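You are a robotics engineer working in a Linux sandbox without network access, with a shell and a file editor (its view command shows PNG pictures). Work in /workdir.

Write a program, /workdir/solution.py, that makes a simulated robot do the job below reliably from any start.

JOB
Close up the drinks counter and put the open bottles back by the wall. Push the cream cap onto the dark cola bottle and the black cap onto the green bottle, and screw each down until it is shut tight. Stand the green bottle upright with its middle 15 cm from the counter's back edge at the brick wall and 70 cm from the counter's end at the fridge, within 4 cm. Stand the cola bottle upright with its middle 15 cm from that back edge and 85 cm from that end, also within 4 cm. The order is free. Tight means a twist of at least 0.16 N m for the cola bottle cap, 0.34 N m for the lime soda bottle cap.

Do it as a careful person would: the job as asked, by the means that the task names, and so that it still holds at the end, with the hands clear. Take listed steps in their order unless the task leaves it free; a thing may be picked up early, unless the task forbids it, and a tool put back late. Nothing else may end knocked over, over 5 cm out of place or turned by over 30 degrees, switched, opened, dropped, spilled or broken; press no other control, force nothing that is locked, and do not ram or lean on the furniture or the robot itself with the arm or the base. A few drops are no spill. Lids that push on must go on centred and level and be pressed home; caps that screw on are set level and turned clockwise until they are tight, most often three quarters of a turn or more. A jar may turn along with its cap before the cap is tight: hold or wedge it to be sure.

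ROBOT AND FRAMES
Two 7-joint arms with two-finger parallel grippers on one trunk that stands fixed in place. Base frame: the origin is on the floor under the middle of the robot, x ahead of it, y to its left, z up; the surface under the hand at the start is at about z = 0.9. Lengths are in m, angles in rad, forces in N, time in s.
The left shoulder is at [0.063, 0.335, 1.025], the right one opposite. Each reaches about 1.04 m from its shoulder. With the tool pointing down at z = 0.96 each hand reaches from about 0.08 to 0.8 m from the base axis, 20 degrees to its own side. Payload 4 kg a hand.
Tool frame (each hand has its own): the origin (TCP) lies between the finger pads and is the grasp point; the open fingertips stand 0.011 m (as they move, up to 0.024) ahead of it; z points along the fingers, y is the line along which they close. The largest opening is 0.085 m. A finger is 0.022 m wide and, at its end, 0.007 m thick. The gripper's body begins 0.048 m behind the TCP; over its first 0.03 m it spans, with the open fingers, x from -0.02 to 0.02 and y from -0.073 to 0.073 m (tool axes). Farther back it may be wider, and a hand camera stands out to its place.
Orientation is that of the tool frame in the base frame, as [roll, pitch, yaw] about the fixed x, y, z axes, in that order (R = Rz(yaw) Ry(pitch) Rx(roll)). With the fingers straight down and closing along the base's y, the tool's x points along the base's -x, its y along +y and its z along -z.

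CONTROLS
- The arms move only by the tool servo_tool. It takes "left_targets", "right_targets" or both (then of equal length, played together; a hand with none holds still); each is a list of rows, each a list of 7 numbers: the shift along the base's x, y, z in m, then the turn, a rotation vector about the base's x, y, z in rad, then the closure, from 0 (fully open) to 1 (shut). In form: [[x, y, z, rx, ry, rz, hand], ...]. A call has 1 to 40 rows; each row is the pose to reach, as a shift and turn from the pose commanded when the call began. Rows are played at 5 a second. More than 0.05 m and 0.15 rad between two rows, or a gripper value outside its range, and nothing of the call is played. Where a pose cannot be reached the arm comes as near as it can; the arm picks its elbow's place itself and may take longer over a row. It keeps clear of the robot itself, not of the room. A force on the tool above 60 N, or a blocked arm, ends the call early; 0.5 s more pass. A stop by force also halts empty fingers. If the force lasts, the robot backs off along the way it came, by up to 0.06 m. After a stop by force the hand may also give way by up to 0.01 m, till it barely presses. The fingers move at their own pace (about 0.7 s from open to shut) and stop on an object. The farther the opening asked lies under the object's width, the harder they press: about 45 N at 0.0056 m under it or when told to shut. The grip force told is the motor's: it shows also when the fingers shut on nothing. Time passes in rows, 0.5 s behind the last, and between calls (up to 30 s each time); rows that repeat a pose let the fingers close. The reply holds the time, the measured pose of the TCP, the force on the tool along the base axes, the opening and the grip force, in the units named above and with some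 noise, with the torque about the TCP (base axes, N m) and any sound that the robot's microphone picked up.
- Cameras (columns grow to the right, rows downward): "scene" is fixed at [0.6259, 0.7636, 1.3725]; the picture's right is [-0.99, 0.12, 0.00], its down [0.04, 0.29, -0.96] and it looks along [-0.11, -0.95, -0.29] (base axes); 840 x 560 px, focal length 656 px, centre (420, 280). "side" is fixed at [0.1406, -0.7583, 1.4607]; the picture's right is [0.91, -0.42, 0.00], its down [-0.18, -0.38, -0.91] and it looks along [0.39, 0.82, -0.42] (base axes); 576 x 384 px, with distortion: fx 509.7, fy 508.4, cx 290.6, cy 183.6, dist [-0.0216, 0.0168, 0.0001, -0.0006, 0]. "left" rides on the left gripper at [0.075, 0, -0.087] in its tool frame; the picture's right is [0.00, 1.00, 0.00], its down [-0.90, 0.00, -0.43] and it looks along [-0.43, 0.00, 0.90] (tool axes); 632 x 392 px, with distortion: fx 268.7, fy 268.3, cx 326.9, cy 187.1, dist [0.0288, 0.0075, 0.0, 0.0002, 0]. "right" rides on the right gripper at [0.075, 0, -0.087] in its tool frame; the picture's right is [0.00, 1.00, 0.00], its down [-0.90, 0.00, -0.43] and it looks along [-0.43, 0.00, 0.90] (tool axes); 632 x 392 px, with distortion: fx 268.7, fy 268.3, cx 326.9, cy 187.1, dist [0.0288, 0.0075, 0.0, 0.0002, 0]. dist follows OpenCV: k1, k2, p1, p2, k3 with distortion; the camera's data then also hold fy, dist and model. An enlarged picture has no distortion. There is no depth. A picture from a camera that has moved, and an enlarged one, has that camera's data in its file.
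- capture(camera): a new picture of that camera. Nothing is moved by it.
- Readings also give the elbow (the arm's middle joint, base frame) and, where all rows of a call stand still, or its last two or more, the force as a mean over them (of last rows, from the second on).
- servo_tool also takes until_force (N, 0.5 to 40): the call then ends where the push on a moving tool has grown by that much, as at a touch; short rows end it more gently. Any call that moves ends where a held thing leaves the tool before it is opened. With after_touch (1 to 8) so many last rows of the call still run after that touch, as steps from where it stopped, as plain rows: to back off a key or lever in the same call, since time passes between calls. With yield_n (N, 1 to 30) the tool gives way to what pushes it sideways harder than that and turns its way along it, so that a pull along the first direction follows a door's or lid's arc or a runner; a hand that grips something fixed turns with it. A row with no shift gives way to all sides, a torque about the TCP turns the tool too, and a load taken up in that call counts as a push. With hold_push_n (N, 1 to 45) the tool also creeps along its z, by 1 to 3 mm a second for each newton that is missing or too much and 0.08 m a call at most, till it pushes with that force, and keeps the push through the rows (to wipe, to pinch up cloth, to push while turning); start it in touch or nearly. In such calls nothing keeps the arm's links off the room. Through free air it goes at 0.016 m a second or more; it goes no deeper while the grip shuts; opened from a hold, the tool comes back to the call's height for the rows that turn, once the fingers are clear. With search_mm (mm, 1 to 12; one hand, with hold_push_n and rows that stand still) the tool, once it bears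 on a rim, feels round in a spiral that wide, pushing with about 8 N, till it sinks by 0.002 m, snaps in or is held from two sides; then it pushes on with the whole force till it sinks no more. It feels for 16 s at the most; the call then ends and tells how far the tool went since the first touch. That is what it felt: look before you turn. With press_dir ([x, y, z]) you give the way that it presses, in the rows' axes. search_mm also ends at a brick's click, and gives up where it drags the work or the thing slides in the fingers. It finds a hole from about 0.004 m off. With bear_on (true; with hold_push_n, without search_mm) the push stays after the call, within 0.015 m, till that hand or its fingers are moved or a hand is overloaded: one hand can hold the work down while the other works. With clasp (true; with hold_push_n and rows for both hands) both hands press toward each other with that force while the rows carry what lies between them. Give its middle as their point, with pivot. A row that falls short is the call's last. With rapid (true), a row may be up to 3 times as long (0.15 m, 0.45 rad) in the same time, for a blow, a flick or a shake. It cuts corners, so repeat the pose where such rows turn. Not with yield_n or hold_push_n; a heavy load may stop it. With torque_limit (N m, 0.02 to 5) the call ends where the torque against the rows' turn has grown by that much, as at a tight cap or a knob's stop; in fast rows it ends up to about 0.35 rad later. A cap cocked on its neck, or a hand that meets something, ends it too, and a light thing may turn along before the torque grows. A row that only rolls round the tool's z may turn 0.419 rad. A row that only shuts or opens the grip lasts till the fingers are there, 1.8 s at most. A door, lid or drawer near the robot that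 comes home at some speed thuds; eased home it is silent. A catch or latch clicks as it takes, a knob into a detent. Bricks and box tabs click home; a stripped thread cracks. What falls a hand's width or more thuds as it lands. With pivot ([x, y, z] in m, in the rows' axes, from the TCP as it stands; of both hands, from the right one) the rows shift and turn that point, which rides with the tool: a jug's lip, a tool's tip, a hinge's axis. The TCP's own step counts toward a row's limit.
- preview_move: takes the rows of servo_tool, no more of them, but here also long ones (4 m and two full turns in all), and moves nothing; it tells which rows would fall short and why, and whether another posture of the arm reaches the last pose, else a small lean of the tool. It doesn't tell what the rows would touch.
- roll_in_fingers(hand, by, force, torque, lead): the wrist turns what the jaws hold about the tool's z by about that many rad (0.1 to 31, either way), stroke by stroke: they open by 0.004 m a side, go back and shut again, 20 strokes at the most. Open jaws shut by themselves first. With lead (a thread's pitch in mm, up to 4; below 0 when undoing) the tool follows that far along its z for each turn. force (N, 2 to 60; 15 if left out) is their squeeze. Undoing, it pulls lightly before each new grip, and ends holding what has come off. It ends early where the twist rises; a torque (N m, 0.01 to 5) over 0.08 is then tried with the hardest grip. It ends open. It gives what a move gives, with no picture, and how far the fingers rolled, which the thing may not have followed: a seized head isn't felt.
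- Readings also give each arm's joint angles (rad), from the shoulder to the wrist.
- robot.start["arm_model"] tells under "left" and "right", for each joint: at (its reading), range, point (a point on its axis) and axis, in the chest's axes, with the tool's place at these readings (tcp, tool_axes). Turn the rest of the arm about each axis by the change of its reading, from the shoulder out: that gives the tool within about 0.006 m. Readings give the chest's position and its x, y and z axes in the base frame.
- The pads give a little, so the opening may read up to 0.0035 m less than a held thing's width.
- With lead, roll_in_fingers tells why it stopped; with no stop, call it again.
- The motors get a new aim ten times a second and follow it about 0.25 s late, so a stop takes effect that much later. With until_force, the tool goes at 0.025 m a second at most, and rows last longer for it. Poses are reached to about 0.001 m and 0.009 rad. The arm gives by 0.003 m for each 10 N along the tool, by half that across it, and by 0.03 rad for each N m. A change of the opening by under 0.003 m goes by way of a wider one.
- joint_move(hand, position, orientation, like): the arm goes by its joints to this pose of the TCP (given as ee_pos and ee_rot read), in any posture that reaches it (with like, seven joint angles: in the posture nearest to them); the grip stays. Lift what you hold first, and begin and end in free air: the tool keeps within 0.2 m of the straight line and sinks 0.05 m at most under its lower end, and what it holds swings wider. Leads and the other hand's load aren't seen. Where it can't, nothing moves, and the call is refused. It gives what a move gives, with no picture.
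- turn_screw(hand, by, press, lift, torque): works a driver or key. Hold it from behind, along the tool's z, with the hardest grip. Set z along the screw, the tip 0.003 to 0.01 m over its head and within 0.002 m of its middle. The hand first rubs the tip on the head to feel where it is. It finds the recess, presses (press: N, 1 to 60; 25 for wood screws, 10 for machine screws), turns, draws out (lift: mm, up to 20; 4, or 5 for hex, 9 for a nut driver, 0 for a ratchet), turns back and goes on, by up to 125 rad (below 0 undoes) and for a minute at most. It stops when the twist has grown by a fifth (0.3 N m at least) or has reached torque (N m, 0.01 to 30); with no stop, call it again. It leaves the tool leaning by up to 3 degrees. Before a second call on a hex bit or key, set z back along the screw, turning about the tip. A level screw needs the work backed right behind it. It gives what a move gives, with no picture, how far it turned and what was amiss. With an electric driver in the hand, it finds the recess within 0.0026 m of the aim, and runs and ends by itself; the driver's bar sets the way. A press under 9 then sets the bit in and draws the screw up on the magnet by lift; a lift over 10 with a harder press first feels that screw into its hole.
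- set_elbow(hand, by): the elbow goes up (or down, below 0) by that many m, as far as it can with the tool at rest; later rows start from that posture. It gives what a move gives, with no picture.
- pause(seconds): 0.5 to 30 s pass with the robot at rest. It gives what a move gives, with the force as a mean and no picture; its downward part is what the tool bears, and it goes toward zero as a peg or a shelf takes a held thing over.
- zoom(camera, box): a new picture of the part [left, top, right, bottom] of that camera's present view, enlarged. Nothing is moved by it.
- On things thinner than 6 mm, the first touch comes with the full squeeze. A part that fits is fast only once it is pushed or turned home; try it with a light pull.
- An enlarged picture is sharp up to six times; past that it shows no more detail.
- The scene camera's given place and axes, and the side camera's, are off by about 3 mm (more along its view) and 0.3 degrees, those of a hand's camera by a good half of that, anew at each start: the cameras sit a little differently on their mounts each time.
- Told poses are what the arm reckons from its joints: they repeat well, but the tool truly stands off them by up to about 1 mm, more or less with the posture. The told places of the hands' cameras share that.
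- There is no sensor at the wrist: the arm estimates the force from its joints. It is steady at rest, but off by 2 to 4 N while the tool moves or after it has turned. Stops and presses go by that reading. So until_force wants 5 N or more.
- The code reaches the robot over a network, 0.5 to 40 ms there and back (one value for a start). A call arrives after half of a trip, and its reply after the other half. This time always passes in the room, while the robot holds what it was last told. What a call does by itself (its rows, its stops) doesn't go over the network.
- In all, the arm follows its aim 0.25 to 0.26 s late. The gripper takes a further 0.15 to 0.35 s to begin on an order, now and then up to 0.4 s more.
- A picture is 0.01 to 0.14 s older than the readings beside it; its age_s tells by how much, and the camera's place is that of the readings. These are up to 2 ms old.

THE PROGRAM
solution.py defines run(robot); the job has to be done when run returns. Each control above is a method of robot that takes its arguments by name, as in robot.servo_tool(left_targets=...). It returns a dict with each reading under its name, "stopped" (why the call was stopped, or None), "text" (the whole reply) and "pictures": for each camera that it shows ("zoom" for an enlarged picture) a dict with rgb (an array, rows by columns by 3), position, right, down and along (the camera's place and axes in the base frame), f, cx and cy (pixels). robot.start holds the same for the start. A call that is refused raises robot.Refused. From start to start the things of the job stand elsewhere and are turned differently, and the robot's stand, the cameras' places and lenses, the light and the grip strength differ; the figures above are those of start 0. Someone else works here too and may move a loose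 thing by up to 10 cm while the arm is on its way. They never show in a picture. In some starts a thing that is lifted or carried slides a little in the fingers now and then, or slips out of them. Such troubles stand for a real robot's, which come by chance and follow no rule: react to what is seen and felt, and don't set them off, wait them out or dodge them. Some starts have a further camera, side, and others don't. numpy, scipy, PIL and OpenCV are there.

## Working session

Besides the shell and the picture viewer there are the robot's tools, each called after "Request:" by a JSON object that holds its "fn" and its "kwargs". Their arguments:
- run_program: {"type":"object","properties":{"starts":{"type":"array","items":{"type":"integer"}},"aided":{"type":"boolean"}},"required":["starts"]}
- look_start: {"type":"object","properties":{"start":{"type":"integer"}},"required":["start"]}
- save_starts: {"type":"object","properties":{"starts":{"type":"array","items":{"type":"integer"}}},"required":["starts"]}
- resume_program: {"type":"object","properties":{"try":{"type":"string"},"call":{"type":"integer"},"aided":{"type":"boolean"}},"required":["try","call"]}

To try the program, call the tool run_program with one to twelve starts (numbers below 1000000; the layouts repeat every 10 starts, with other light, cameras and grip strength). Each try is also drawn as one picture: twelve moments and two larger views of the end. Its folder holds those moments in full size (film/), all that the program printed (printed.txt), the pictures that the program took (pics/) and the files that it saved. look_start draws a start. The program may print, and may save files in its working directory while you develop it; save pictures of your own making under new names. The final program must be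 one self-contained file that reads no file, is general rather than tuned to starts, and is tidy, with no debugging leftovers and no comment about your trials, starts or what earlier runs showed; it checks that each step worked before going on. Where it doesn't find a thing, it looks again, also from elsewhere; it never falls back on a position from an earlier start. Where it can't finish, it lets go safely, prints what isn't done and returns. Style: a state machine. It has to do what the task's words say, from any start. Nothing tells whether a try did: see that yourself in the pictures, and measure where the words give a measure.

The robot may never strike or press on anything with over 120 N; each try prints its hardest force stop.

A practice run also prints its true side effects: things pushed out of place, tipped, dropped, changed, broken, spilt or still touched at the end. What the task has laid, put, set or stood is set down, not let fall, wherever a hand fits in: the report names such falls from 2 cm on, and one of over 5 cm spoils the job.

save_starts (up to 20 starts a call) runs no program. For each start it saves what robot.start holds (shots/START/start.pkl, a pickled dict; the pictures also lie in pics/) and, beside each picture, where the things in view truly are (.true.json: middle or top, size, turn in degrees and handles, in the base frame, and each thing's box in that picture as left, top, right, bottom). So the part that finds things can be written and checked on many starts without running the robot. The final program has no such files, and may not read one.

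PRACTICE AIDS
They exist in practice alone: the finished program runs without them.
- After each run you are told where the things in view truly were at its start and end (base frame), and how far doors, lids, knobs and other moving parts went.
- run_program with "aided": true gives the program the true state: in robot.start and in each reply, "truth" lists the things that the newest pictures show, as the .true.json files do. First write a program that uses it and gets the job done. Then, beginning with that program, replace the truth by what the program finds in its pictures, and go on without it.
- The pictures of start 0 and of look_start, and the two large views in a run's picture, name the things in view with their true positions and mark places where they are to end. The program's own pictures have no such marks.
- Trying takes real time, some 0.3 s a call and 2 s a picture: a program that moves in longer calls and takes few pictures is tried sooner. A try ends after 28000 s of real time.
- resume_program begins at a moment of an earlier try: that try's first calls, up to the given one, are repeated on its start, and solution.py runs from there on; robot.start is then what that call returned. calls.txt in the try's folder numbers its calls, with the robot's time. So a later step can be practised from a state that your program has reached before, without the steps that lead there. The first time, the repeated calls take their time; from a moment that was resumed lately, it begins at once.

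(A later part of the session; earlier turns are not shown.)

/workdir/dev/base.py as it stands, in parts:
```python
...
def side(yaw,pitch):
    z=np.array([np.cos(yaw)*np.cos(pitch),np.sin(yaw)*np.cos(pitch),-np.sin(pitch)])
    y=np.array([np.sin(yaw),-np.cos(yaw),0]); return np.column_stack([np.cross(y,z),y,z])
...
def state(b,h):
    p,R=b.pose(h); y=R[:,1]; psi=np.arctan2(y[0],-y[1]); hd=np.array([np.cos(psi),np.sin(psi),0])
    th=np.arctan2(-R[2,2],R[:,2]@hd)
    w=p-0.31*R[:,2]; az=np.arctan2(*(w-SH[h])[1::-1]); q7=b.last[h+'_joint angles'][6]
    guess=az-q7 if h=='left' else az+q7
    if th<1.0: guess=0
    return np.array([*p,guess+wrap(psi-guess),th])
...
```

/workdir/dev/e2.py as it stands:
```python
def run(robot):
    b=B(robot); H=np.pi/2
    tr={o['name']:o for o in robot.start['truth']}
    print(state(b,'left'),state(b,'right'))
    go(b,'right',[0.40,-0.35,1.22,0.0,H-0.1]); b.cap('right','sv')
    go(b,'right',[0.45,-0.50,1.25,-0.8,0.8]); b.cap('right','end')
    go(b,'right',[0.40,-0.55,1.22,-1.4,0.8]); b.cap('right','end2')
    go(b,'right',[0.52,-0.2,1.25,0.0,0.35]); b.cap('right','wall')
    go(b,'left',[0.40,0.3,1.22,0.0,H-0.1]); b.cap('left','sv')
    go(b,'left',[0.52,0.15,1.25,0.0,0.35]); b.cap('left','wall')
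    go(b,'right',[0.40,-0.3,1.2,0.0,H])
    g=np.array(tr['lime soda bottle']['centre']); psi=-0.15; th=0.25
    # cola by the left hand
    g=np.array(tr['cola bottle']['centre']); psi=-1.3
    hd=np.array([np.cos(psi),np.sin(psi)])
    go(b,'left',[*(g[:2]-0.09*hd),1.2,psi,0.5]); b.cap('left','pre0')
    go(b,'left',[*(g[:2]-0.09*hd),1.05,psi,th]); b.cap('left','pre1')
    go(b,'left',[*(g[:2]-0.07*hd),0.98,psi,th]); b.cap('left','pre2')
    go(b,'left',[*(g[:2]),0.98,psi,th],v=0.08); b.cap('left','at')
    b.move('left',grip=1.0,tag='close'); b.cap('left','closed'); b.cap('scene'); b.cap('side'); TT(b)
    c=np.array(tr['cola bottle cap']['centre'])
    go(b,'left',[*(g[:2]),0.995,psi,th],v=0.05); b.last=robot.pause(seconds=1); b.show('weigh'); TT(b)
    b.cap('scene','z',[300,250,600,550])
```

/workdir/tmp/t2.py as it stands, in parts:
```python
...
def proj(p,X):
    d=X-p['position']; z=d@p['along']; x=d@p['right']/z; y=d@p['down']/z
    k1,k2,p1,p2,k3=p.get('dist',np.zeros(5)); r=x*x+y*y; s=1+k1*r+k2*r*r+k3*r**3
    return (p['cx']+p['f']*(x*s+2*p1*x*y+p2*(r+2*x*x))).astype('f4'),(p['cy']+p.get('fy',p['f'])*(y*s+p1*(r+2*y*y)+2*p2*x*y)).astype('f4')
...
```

View /workdir/tmp/a.png

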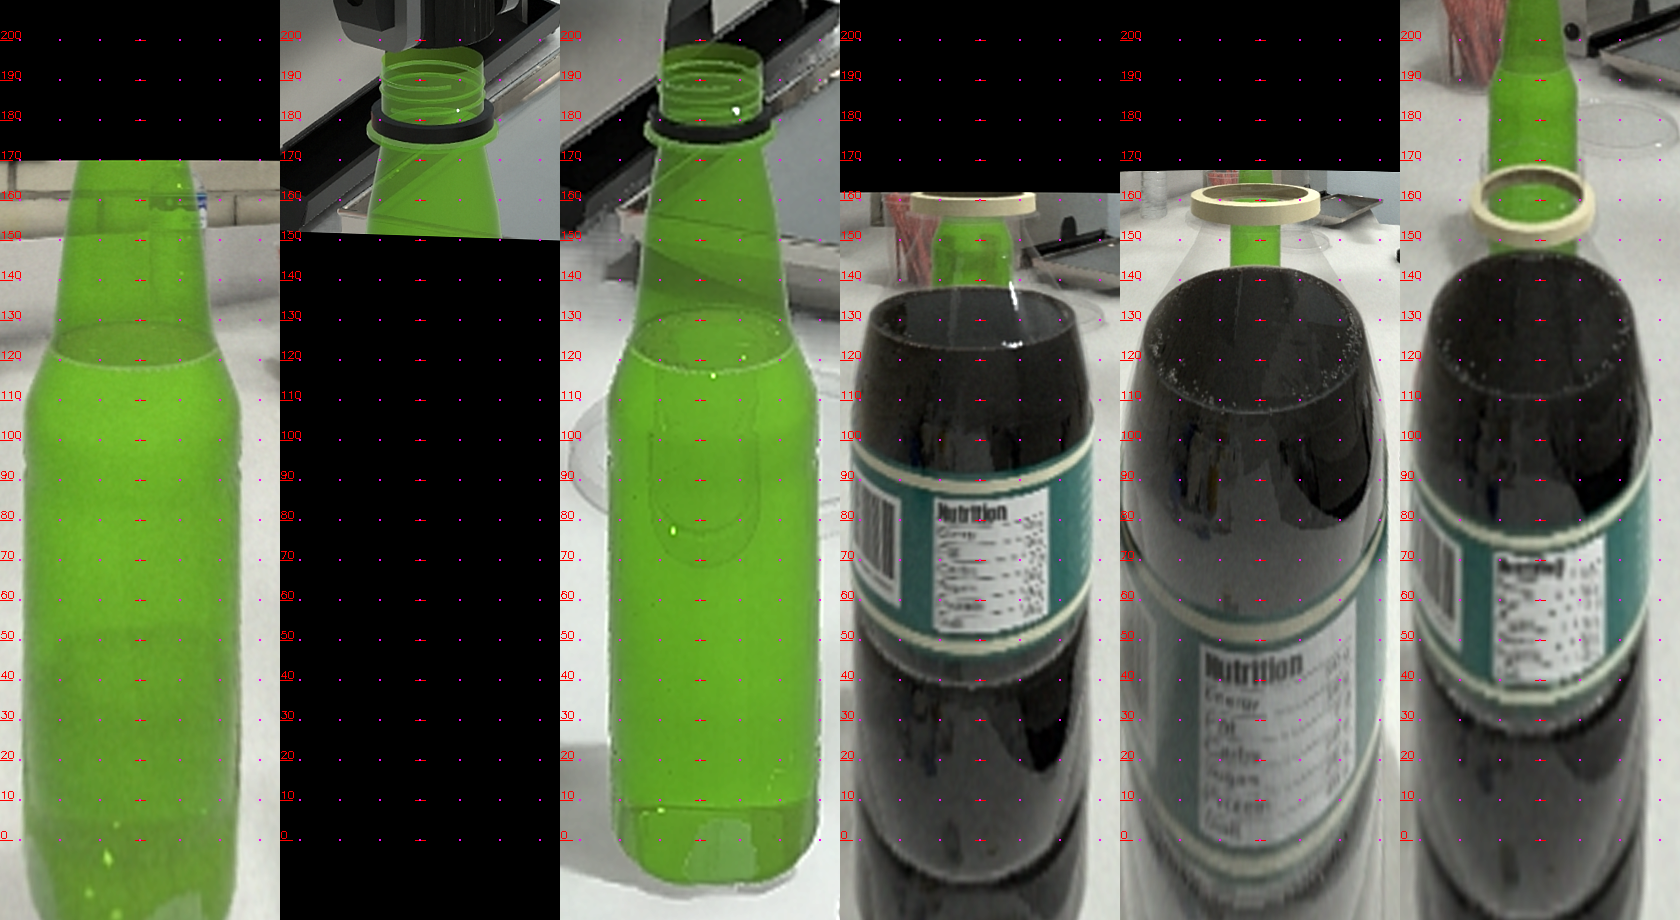

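```bash
cd /workdir; mkdir -p src; cat > src/a_head.py <<'E'
"""Cap the two open bottles and stand them by the brick wall.

For each bottle one hand holds the body from the side while the other fetches the cap, sets it
on the neck and screws it down; the holding hand then carries the bottle to its place. Things,
clutter and the counter's edges are found in the hand cameras' pictures. `Job` is the state
machine: each state checks its own result and names the next state.

A hand's pose is written (x, y, z, heading, pitch): the fingers close along a level line, point
along `heading` and dip by `pitch` (DOWN is straight down), with the camera on the upper side.
"""
from dataclasses import dataclass

import cv2
import numpy as np
from scipy import ndimage, sparse
from scipy.sparse.csgraph import dijkstra
from scipy.spatial.transform import Rotation

HANDS = ("left", "right")
OTHER = {"left": "right", "right": "left"}
SIDE = {"left": 1.0, "right": -1.0}
DOWN = np.pi / 2
UP = np.array([0.0, 0.0, 1.0])

COUNTER_Z = 0.9
FROM_WALL = 0.15
CAP_RADIUS, CAP_HEIGHT = 0.016, 0.015
RING_OUTER, RING_INNER = 0.0153, 0.0127   # the band that the cap has left on the neck
RING_BELOW_RIM = (0.0155, 0.012)


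@dataclass(eq=False)
class Bottle:
    name: str
    cap_name: str
    cap_cue: str            # the colour cue of its cap and of the ring on its neck
    radius: float
    height: float
    from_end: float
    tight_twist: float
    xy: np.ndarray = None
    cap_xy: np.ndarray = None
    goal: np.ndarray = None
    cap_on: bool = False
    tight: bool = False


def job_bottles():
    return [Bottle("green bottle", "black cap", "black", 0.0265, 0.196, 0.70, 0.34),
            Bottle("cola bottle", "cream cap", "cream", 0.029, 0.175, 0.85, 0.16)]


# ---------------------------------------------------------------- geometry

def norm(v):
    return np.linalg.norm(v, axis=-1)


def wrap(angle):
    return (angle + np.pi) % (2 * np.pi) - np.pi


def ramp(value, zero, one):
    return np.clip((value - zero) / (one - zero), 0.0, 1.0)


def along(heading):
    return np.stack([np.cos(heading), np.sin(heading)], axis=-1)


def bearing(v):
    return np.arctan2(v[..., 1], v[..., 0])


def above(xy, height):
    """Points at a height over the counter."""
    xy = np.asarray(xy, float)
    return np.concatenate([xy, np.full(xy.shape[:-1] + (1,), COUNTER_Z + height)], axis=-1)


def mesh(*axes):
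    return np.stack(np.meshgrid(*axes, indexing="ij"), axis=-1)


def square(centre, half, step):
    offsets = np.arange(-half, half + step / 2, step)
    return mesh(centre[0] + offsets, centre[1] + offsets).reshape(-1, 2)


def tool_axes(heading, pitch):
    z = np.append(along(heading) * np.cos(pitch), -np.sin(pitch))
    y = np.append(along(heading - np.pi / 2), 0.0)
    return np.column_stack([np.cross(y, z), y, z])


def beads(a, b, radius):
    """A rod as a row of balls (x, y, z, radius)."""
    count = int(norm(np.subtract(b, a)) / (0.6 * radius)) + 2
    return np.column_stack([np.linspace(a, b, count), np.full(count, radius)])


def bottle_balls(bottle, margin=0.0):
    return np.vstack([beads(above(bottle.xy, 0.015), above(bottle.xy, 0.12), bottle.radius + margin),
                      beads(above(bottle.xy, 0.12), above(bottle.xy, bottle.height - 0.008), 0.019 + margin)])


E
cat > src/b_view.py <<'E'
# ---------------------------------------------------------------- pictures

class View:
    """A picture with its camera, turned into colour cues relative to the counter's own colour."""

    def __init__(self, picture, robot_balls=(), finger_gap=None):
        self.position = np.asarray(picture["position"], float)
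        self.axes = np.array([picture["right"], picture["down"], picture["along"]], float)
        self.focal = np.array([picture["f"], picture.get("fy", picture["f"])], float)
        self.centre = np.array([picture["cx"], picture["cy"]], float)
        self.dist = np.asarray(picture.get("dist", np.zeros(5)), float)
        rgb = np.asarray(picture["rgb"], np.float32)
        self.shape = rgb.shape[:2]
        self.past_fingers = ~self._own_fingers(finger_gap)
        self.open = self.past_fingers & ~self.covered_by(robot_balls)
        self.cues = self._cues(rgb / self._counter_colour(rgb))

    def project(self, points):
        local = (np.asarray(points) - self.position) @ self.axes.T
        depth = np.maximum(local[..., 2], 1e-3)
        x, y = (np.clip(local[..., k] / depth, -3, 3) for k in (0, 1))
        k1, k2, p1, p2, k3 = self.dist
        r2 = x * x + y * y
        gain = 1 + r2 * (k1 + r2 * (k2 + r2 * k3))
        bent = np.stack([x * gain + 2 * p1 * x * y + p2 * (r2 + 2 * x * x),
                         y * gain + 2 * p2 * x * y + p1 * (r2 + 2 * y * y)], axis=-1)
        return np.where(local[..., 2:] > 0.01, self.centre + self.focal * bent, -1e3)

    @staticmethod
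    def sample(image, pixels):
        """The image's values at these pixels; 0 outside it."""
        return ndimage.map_coordinates(image.astype(np.float32), [pixels[..., 1], pixels[..., 0]], order=1)

    def covered_by(self, balls):
        rows, cols = self.shape
        pixels = mesh(np.arange(0.5, rows, 2), np.arange(0.5, cols, 2))[..., ::-1]
        flat = (pixels - self.centre) / self.focal
        flat = cv2.undistortPoints(flat.reshape(-1, 1, 2), np.eye(3), self.dist).reshape(flat.shape)
        rays = np.dstack([flat, np.ones(flat.shape[:2])]) @ self.axes
        rays /= norm(rays)[..., None]
        covered = np.zeros(rays.shape[:2], bool)
        for ball in balls:
            to_ball = ball[:3] - self.position
            covered |= rays @ to_ball > np.sqrt(max(to_ball @ to_ball - ball[3] ** 2, 0.0))
        return covered.repeat(2, 0).repeat(2, 1)[:rows, :cols]

    def _own_fingers(self, gap):
        """Where a hand camera sees its own gripper (outline in focal lengths from the centre)."""
        mask = np.zeros(self.shape, np.uint8)
        if gap is not None:
            inner, tip = 4.1 * gap - 0.045, 0.045 + 11 * gap ** 2
            outline = np.array([(inner, tip), (inner + 0.19, tip), (inner + 0.37, tip + 0.25),
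                                (inner + 0.56, tip + 0.25), (1.3, 0.55), (1.3, 0.9), (0, 0.9),
                                (0, 0.64), (inner, 0.64)])
            for mirror in (1, -1):
                cv2.fillPoly(mask, [np.int32(self.centre + self.focal * outline * (mirror, 1))], 1)
        return mask > 0

    def _counter_colour(self, rgb):
        spots = self.project(above(mesh(np.arange(0.26, 0.98, 0.01), np.arange(-0.42, 0.5, 0.01)), 0.0))
        spots = np.int32(spots[self.sample(self.open, spots) > 0.99])
        smooth = cv2.blur(rgb, (5, 5))
        colours = smooth[spots[:, 1], spots[:, 0]] if len(spots) > 100 else smooth[self.open]
        grey = colours[np.ptp(colours, axis=1) < 0.22 * colours.max(axis=1)]
        grey = grey if len(grey) > 30 else colours
        return np.median(grey[grey.sum(1) >= np.percentile(grey.sum(1), 30)], axis=0) + 1e-3

    @staticmethod
    def _cues(rgb):
        r, g, b = cv2.split(cv2.GaussianBlur(rgb, (0, 0), 0.7))
        light = (r + g + b) / 3
        level = light + 0.04
        green = ramp((g - np.maximum(r, b)) / level, 0.08, 0.25) * ramp((r - b) / level, 0.0, 0.15)
        warmth = (r - b) / level
        cream = (ramp(warmth, 0.03, 0.22) * ramp(warmth, 0.75, 0.55) * ramp(light, 0.15, 0.3)
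                 * ramp(np.abs((r - g) / level - 0.06), 0.2, 0.12))
        teal = ramp((np.minimum(g, b) - r) / level, 0.1, 0.3) * ramp((b - g) / level, 0.25, 0.1)
        tint = np.maximum(np.abs(r - g), np.abs(b - g))
        plain = ramp(tint, 0.2, 0.1)
        widen = np.ones((5, 5), np.uint8)
        return {"light": light, "warmth": warmth, "tint": tint, "green": green, "cream": cream,
                "black": ramp(light, 0.55, 0.25) * plain, "dim": ramp(light, 0.85, 0.5) * plain,
                "shade": -np.log(np.maximum(g, r) + 0.08) / 1.2,
                "by cream": cv2.dilate(cream, widen), "by teal": cv2.dilate(teal, widen, iterations=2)}


# A pattern is a list of tests (cue, wanted, floor, points). Its points are (across, away, up) from
# the thing's foot as a camera sees it; a test that fails wholly multiplies the score by `floor`.

def loop(radius, height, start=0.0, stop=2 * np.pi, count=12):
    angles = start + (np.arange(count) + 0.5) * (stop - start) / count
    return np.column_stack([radius * along(angles), np.full(count, height)])


def near_side(radius, heights, spread=0.9, count=4):
    return np.vstack([loop(radius, h, -DOWN - spread, -DOWN + spread, count) for h in heights])


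def flanks(offset, heights):
    return np.array([(side * offset, 0.0, h) for h in heights for side in (-1, 1)])


def bottle_pattern(bottle):
    r = bottle.radius
    if bottle.cap_cue == "black":
        return [("green", True, 0.0, flanks(0.75 * r, np.linspace(0.02, 0.11, 6))),
                ("green", True, 0.3, flanks(0.009, [0.13, 0.145, 0.16])),
                ("green", True, 0.5, near_side(0.65 * r, [0.005])),
                ("green", False, 0.2, flanks(1.35 * r, np.linspace(0.01, 0.11, 5))),
                ("green", False, 0.5, near_side(1.25 * r, [0.0])),
                ("green", False, 0.5, loop(0.022, bottle.height + 0.004, 0.8, 2.3, 3))]
    return [("black", True, 0.0, np.vstack([near_side(0.8 * r, [0.118, 0.128], 1.9, 6)])),
            ("dim", True, 0.3, near_side(0.8 * r, [0.01, 0.03, 0.05], 1.5)),
            ("dim", True, 0.6, near_side(0.7 * r, [0.004])),
            ("by teal", True, 0.4, near_side(r, [0.078, 0.096], 1.3, 5)),
            ("by cream", True, 0.5, loop(0.014, bottle.height - 0.013, count=8)),
            ("black", False, 0.0, flanks(1.35 * r, np.linspace(0.04, 0.125, 5))),
            ("black", False, 0.6, near_side(1.4 * r, [0.0]))]


def cap_pattern(bottle, foot=0.0):
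    top = foot + CAP_HEIGHT
    inside = np.vstack([loop(0.011, top, 0, np.pi, 5), loop(0.011, foot + 0.003, np.pi, 2 * np.pi, 5),
                        loop(0.004, top - 0.004, count=3)])
    quarters = [loop(0.025, top if k < 2 else foot, k * DOWN, (k + 1) * DOWN, 4) for k in range(4)]
    return [(bottle.cap_cue, True, 0.0, inside)] + [(bottle.cap_cue, False, 0.25, q) for q in quarters]


def facing(view, places, points):
    """Pattern points in the base frame for each place, turned towards the view's camera."""
    away = along(bearing(places - view.position[:2]))[:, None]
    across = away[..., ::-1] * (1, -1)
    flat = places[:, None] + points[:, :1] * across + points[:, 1:2] * away
    return above(flat, 0.0) + points[:, 2:] * UP


def pattern_scores(views, masks, pattern, places):
    score = np.ones(len(places))
    for cue, wanted, floor, points in pattern:
        met, seen = np.zeros(len(places)), np.zeros(len(places))
        for view, mask in zip(views, masks):
            pixels = view.project(facing(view, places, points))
            shown = view.sample(mask, pixels)
            value = view.sample(view.cues[cue], pixels)
            met += (shown * (value if wanted else 1 - value)).mean(1)
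            seen += shown.mean(1)
        unseen = 0.0 if wanted and floor == 0 else 0.6
        score *= floor + (1 - floor) * (met + 0.1 * unseen) / (seen + 0.1)
    return score


def search(views, pattern, centre, half, hidden_by=()):
    """The place within `half` of `centre` where the views agree best with the pattern, and its score."""
    masks = [view.open & ~view.covered_by(hidden_by) if len(hidden_by) else view.open for view in views]
    places = square(centre, half, 0.006)
    first = pattern_scores(views, masks, pattern[:1], places)
    places = places[first >= min(0.2, first.max())]
    best = places[pattern_scores(views, masks, pattern, places).argmax()]
    places = square(best, 0.012, 0.0015)
    scores = pattern_scores(views, masks, pattern, places)
    weights = np.maximum(scores - 0.9 * scores.max(), 0) + 1e-12
    return weights @ places / weights.sum(), scores.max()


E
cat > src/c_counter.py <<'E'
# ---------------------------------------------------------------- the counter

def find_wall(first, second):
    """The brick wall as (distance, heading of its normal): the plane on which two views show
    the same joints. None if they agree on none."""
    def joints(view):
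        light = np.log(view.cues["light"] + 0.05)
        return cv2.GaussianBlur(light, (0, 0), 1.5)

    pictures = [(view, joints(view)) for view in (first, second)]
    patch = mesh(np.arange(-0.5, 0.4, 0.005), np.arange(0.13, 0.32, 0.005))

    def agreement(distance, heading):
        flat = distance * along(heading) + patch[..., :1] * along(heading + DOWN)
        points = above(flat, 0.0) + patch[..., 1:] * UP
        slopes, shown = [], True
        for view, picture in pictures:
            pixels = view.project(points)
            shown = shown & ndimage.binary_erosion(view.sample(view.open, pixels) > 0.99)
            slopes.append(np.clip(np.gradient(view.sample(picture, pixels), axis=0), -0.08, 0.08))
        if shown.sum() < 600:
            return 0.0
        return np.corrcoef(slopes[0][shown], slopes[1][shown])[0, 1]

    guesses = mesh(np.arange(0.8, 1.35, 0.008), np.arange(-0.2, 0.21, 0.04)).reshape(-1, 2)
    best = max(guesses, key=lambda guess: agreement(*guess))
    guesses = best + mesh(np.arange(-0.01, 0.011, 0.002), np.arange(-0.04, 0.041, 0.005)).reshape(-1, 2)
    best = max(guesses, key=lambda guess: agreement(*guess))
    return best if agreement(*best) > 0.5 else None


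def find_end(views, wall):
    """How far along the wall the counter ends at the fridge: a straight step, square to the wall
    and at the counter's height in two views, from the light top to something darker or bluer."""
    distance, heading = wall
    depths, lengths = distance - np.arange(0.04, 0.58, 0.004), np.arange(-1.2, -0.4, 0.002)
    grid = mesh(depths, lengths)
    points = above(grid[..., :1] * along(heading) + grid[..., 1:] * along(heading + DOWN), 0.0)
    support = []
    for view in views:
        pixels = view.project(points)
        light, warmth, tint = (ndimage.uniform_filter(view.sample(view.cues[cue], pixels), (5, 2))
                               for cue in ("light", "warmth", "tint"))
        tone = np.log(light + 0.05) + 1.5 * warmth
        step = np.roll(tone, -3, 1) - np.roll(tone, 3, 1)
        top = (light > 0.4) & (tint < 0.1) & (view.sample(view.open, pixels) > 0.99)
        even = ndimage.maximum_filter1d(tone, 12, 1) - ndimage.minimum_filter1d(tone, 12, 1) < 0.2
        inside = np.roll(ndimage.minimum_filter1d(top, 12, 1) & even, -10, 1)
        outside = np.roll(view.sample(view.open, pixels) > 0.99, 6, 1)
        edge = ramp(step, 0.08, 0.25) * inside * outside * (step >= ndimage.maximum_filter1d(step, 9, 1))
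        edge = ndimage.minimum_filter1d(ndimage.maximum_filter1d(edge, 5, 1), 6, 0)
        support.append(ndimage.gaussian_filter1d(edge.sum(0) * 0.004, 1.5))
    support = np.sort(support, axis=0)
    shared = np.sqrt(support[-1] * support[-2])
    return lengths[shared.argmax()] if shared.max() > 0.03 else None


CELL = 0.01
FLOOR_PLAN = mesh(np.arange(-0.1, 1.3, CELL), np.arange(-0.9, 0.9, CELL))


def bare_counter(view):
    """The pixels that show nothing but counter: large, even, colourless areas."""
    light = np.log(cv2.GaussianBlur(view.cues["light"], (0, 0), 0.8) + 0.05)
    slope = np.hypot(*np.gradient(light))
    even = ((slope < 0.045) & (view.cues["light"] > 0.4) & view.open
            & (cv2.blur(view.cues["tint"], (3, 3)) < 0.09))
    labels, count = ndimage.label(ndimage.binary_erosion(even, iterations=2))
    sizes = np.bincount(labels.ravel(), minlength=count + 1)
    sizes[0] = 0
    return ndimage.binary_dilation((sizes > max(0.3 * sizes.max(), 1))[labels], iterations=3)


def find_clutter(views, known_balls, wall):
    """Cells of the floor plan where something else may stand 4 cm high or more: every view that
    looks through that spot shows something other than bare counter."""
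    sights = [(view, bare_counter(view), view.open & ~view.covered_by(known_balls)) for view in views]

    def carve(height, front):
        free, seen = (np.zeros(FLOOR_PLAN.shape[:2], bool) for _ in range(2))
        for view, bare, shown in sights:
            points = above(FLOOR_PLAN, height)
            pixels = view.project(points)
            behind = points + (points - view.position) * height / (view.position[2] - COUNTER_Z - height)
            free |= view.sample(bare, pixels) > 0.5
            seen |= (view.sample(shown, pixels) > 0.99) & (behind[..., :2] @ along(wall[1]) > front)
        return free, seen

    depth = FLOOR_PLAN @ along(wall[1])
    top, seen = carve(0.0, -np.inf)
    middle = np.abs(FLOOR_PLAN[..., 1]) < 0.3
    front = np.percentile(depth[top & middle], 1) if (top & middle).any() else 0.0
    free, seen = carve(0.04, front + 0.02)
    clutter = ndimage.binary_opening(seen & ~free, iterations=1)
    return clutter | (depth > wall[0] - 0.03), front


E
cat > tmp/ld.py <<'E'
import pickle,glob,json,sys,time,os
src=''.join(open(f).read() for f in sorted(glob.glob('/workdir/src/[a-y]_*.py')))
exec(compile(src,'sol','exec'))
np.set_printoptions(precision=4,suppress=True,linewidth=200)
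def survey(d):
    st=pickle.load(open(d+'/start.pkl','rb'))
    ps=[st['pictures']['left'],st['pictures']['right']]+[pickle.load(open(f,'rb')) for f in sorted(glob.glob(d+'/p0*.pkl'))]
    return st,ps,[View(p,(),0.085) for p in ps],{o['name']:o for o in st['truth']}
NAMES={'green bottle':'lime soda bottle','cola bottle':'cola bottle'}
E
cat > tmp/t3.py <<'E'
exec(open('tmp/ld.py').read())
maps=[]
for d in sorted(glob.glob('runs/010_*')):
    st,ps,vs,tr=survey(d); t=time.time(); bs=job_bottles(); o=''
    for b in bs:
        b.xy,s=search(vs[:6],bottle_pattern(b),(0.6,0),0.6); o+=f' {b.name[:5]} {1000*(b.xy-tr[NAMES[b.name]]["centre"][:2]).round(4)} {s:.2f}'
    balls=np.vstack([bottle_balls(b,0.004) for b in bs])
    for b in bs:
        b.cap_xy,s=search(vs[:6],cap_pattern(b),(0.6,0),0.6,balls); o+=f' {b.cap_cue} {1000*(b.cap_xy-tr[NAMES[b.name]+" cap"]["centre"][:2]).round(4)} {s:.2f}'
    w=find_wall(vs[6],vs[7]); e=find_end(vs[5:],w); c=tr['counter']['top']
    print(d[-6:],o,'wall',w-[c[0]+0.44,0],'end',None if e is None else round(e-c[1]+0.957,4),round(time.time()-t,1))
    balls=np.vstack([bottle_balls(b,0.012) for b in bs]+[[*above(b.cap_xy,0.007),0.03] for b in bs])
    cl,front=find_clutter(vs,balls,w); print(front)
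    im=np.uint8(np.dstack([~cl*255]*3)); maps.append(cv2.resize(im[::-1,::-1],None,fx=3,fy=3,interpolation=0))
    if d.endswith('6'):
        ims=[]
        for p,v in zip(ps,vs):
            im=p['rgb'][:,:,::-1].copy(); im[~v.open,0]=150; im[bare_counter(v),1]+=50; ims.append(cv2.resize(im,(540,335)))
        B=np.vstack([np.hstack(ims[i:i+3]) for i in(0,3,6)])
cv2.imwrite('tmp/a.png',np.vstack([np.hstack(maps[:3]),np.hstack(maps[3:]),B]))
E
python3 tmp/t3.py
```

```text
start1  green [-0.1 -1. ] 0.87 cola  [ 0.4 -1.2] 0.39 black [ 2.1 -0.6] 0.77 cream [ 0.7 -1.5] 0.82 wall [-0.004  0.005] end -0.003 8.8
0.20850588122004415
start2  green [-0.2 -0.4] 0.78 cola  [ 0.8 -0.9] 0.47 black [ 1.3 -0.8] 0.92 cream [ 2.4 -0.7] 0.80 wall [-0.002 -0.02 ] end 0.012 7.3
0.2057588680375815
start3  green [ 0.4 -1. ] 0.86 cola  [ 0.3 -3.1] 0.49 black [-0.5 -1.4] 0.74 cream [-1.9 -1.7] 0.75 wall [-0.004 -0.015] end 0.014 6.6
0.24250790544481549
start4  green [2.6 0.2] 0.86 cola  [-0.1  0.3] 0.36 black [1.9 1.2] 0.73 cream [2.6 1.9] 0.73 wall [0.002 0.   ] end 0.002 5.1
0.20999999999999983
start5  green [-3.9 -2.9] 0.81 cola  [-0.  -2.3] 0.47 black [ 0.3 -0.6] 0.85 cream [ 0.9 -0.7] 0.73 wall [ 0.002 -0.015] end 0.008 7.4
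0.20760946420446666
start6  green [ 0.5 -1. ] 0.94 cola  [ 1.2 -0.1] 0.40 black [ 1.4 -1.1] 0.86 cream [ 1.3 -0.9] 0.82 wall [ 0.002 -0.005] end 0.002 7.7
0.20920337831379776
```

View /workdir/tmp/a.png

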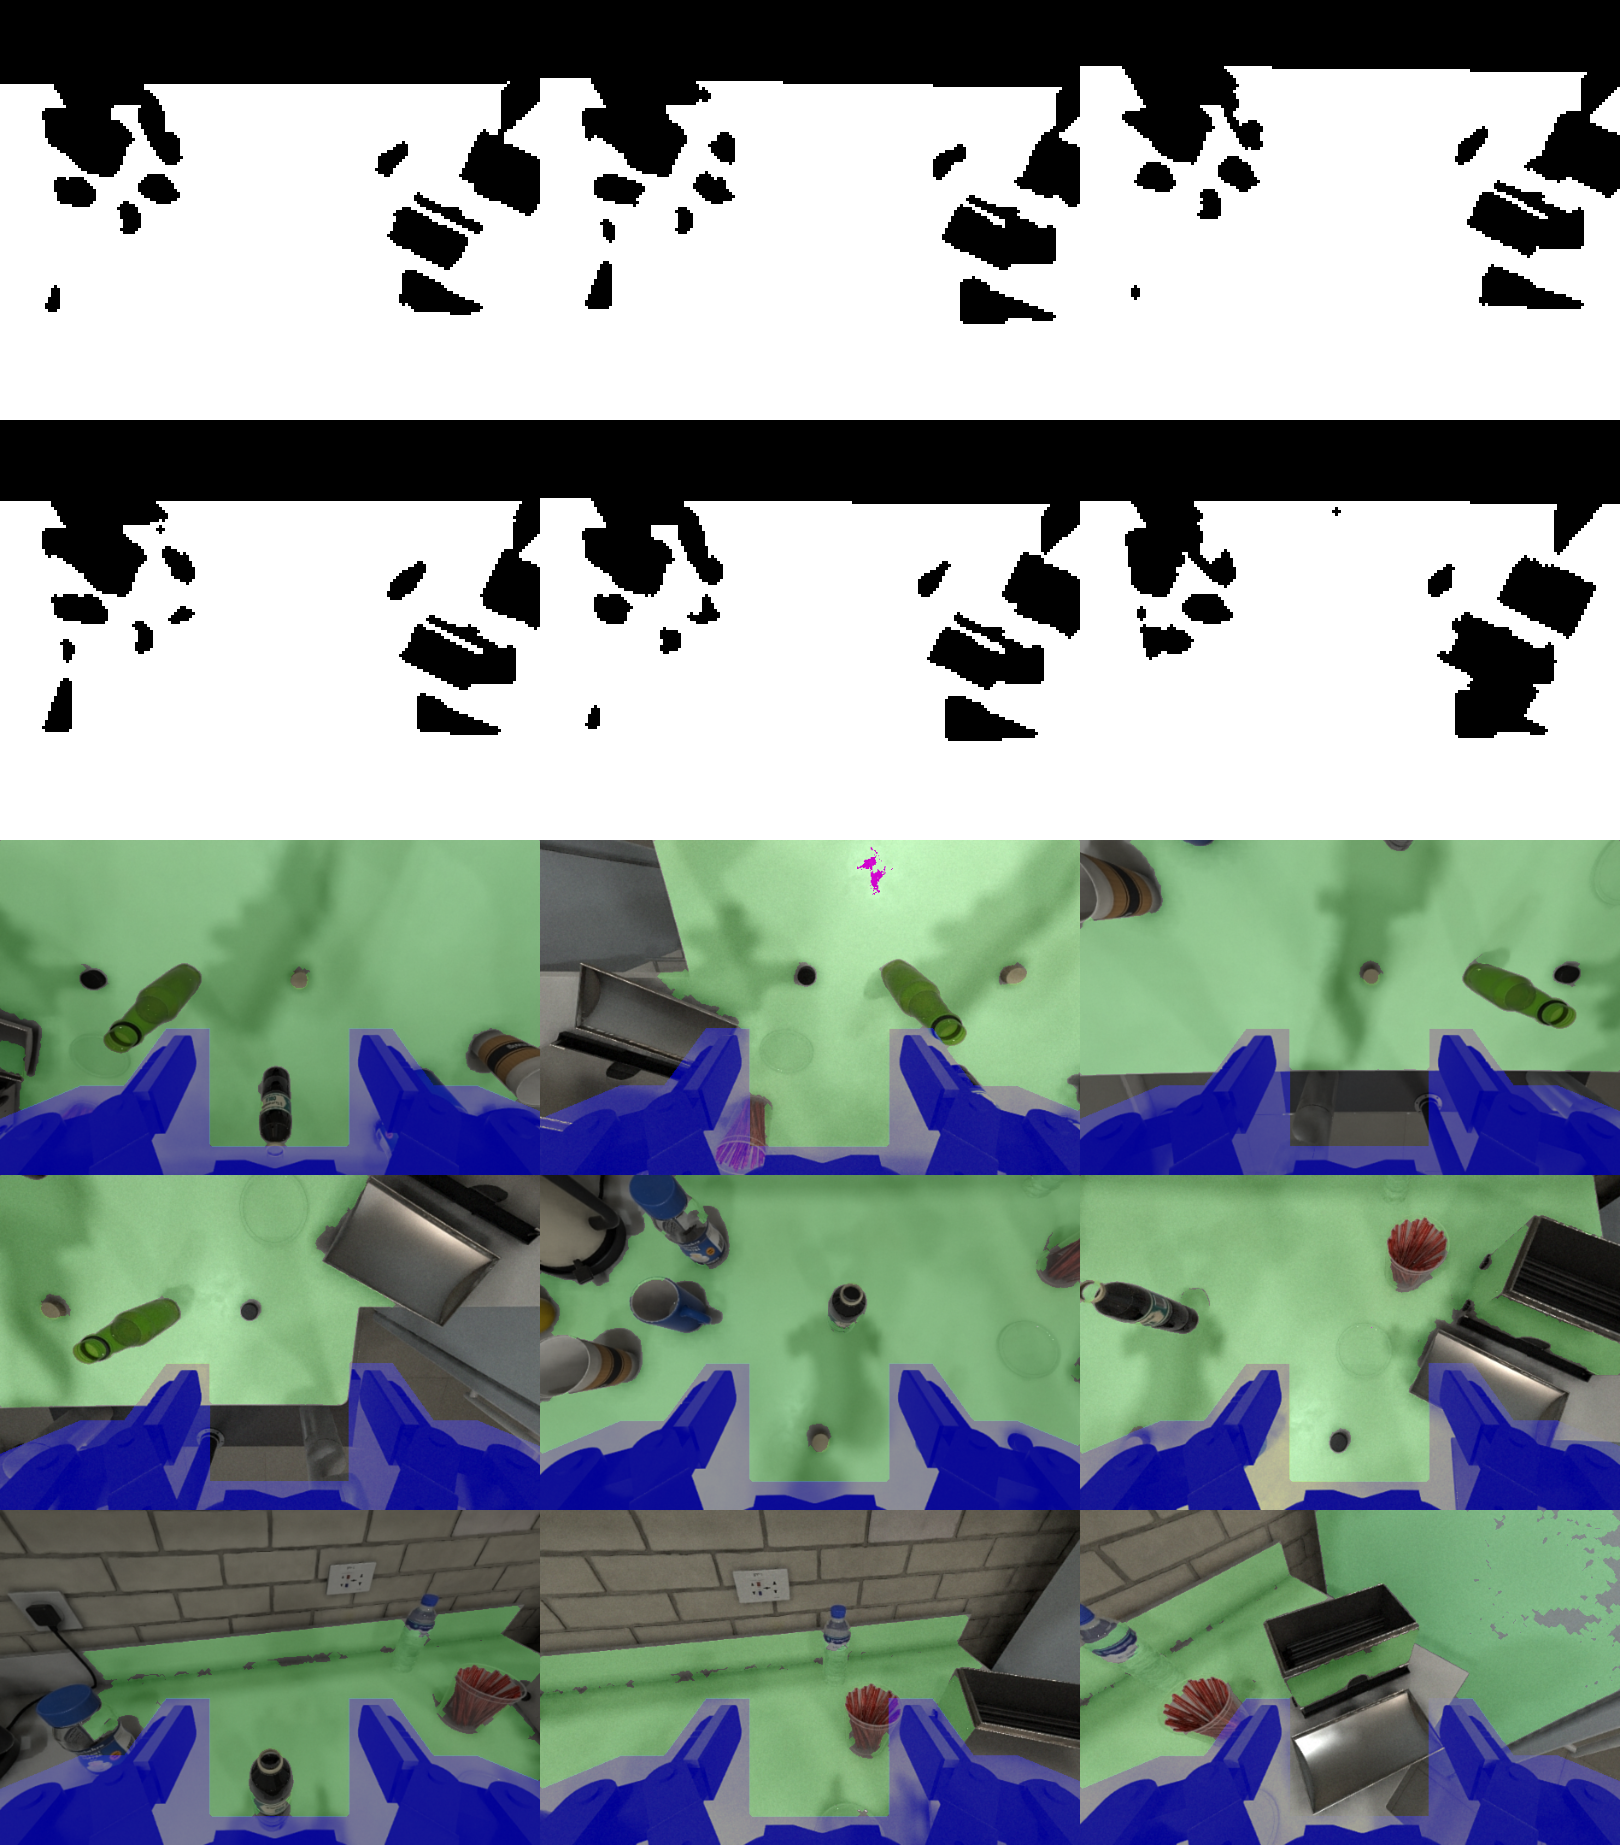

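```bash
cd /workdir; cat > tmp/t4.py <<'E'
exec(open('tmp/ld.py').read())
maps=[]
G=mesh(np.arange(0.2,1.05,0.0025),np.arange(-0.6,0.7,0.0025))
for d in sorted(glob.glob('runs/010_*')):
    st,ps,vs,tr=survey(d); S=0;N=0
    for v in vs:
        px=v.project(above(G,0.004)); l=np.log(v.sample(v.cues['light'],px)+0.05); ok=ndimage.binary_erosion(v.sample(v.open,px)>0.99,iterations=6)
        ok&=norm(G-v.position[:2])<0.4
        r=ndimage.grey_closing(l,5)-l; r=ndimage.uniform_filter(r,3)
        S=S+np.log(r+0.004)*ok; N=N+ok
    m=np.exp(S/np.maximum(N,1))*(N>0)
    maps.append(np.uint8(np.clip(m/0.05*255,0,255))[::-1,::-1])
cv2.imwrite('tmp/a.png',np.vstack([np.hstack(maps[:3]),np.hstack(maps[3:])]))
E
python3 tmp/t4.py
```

```text
(no output)
```

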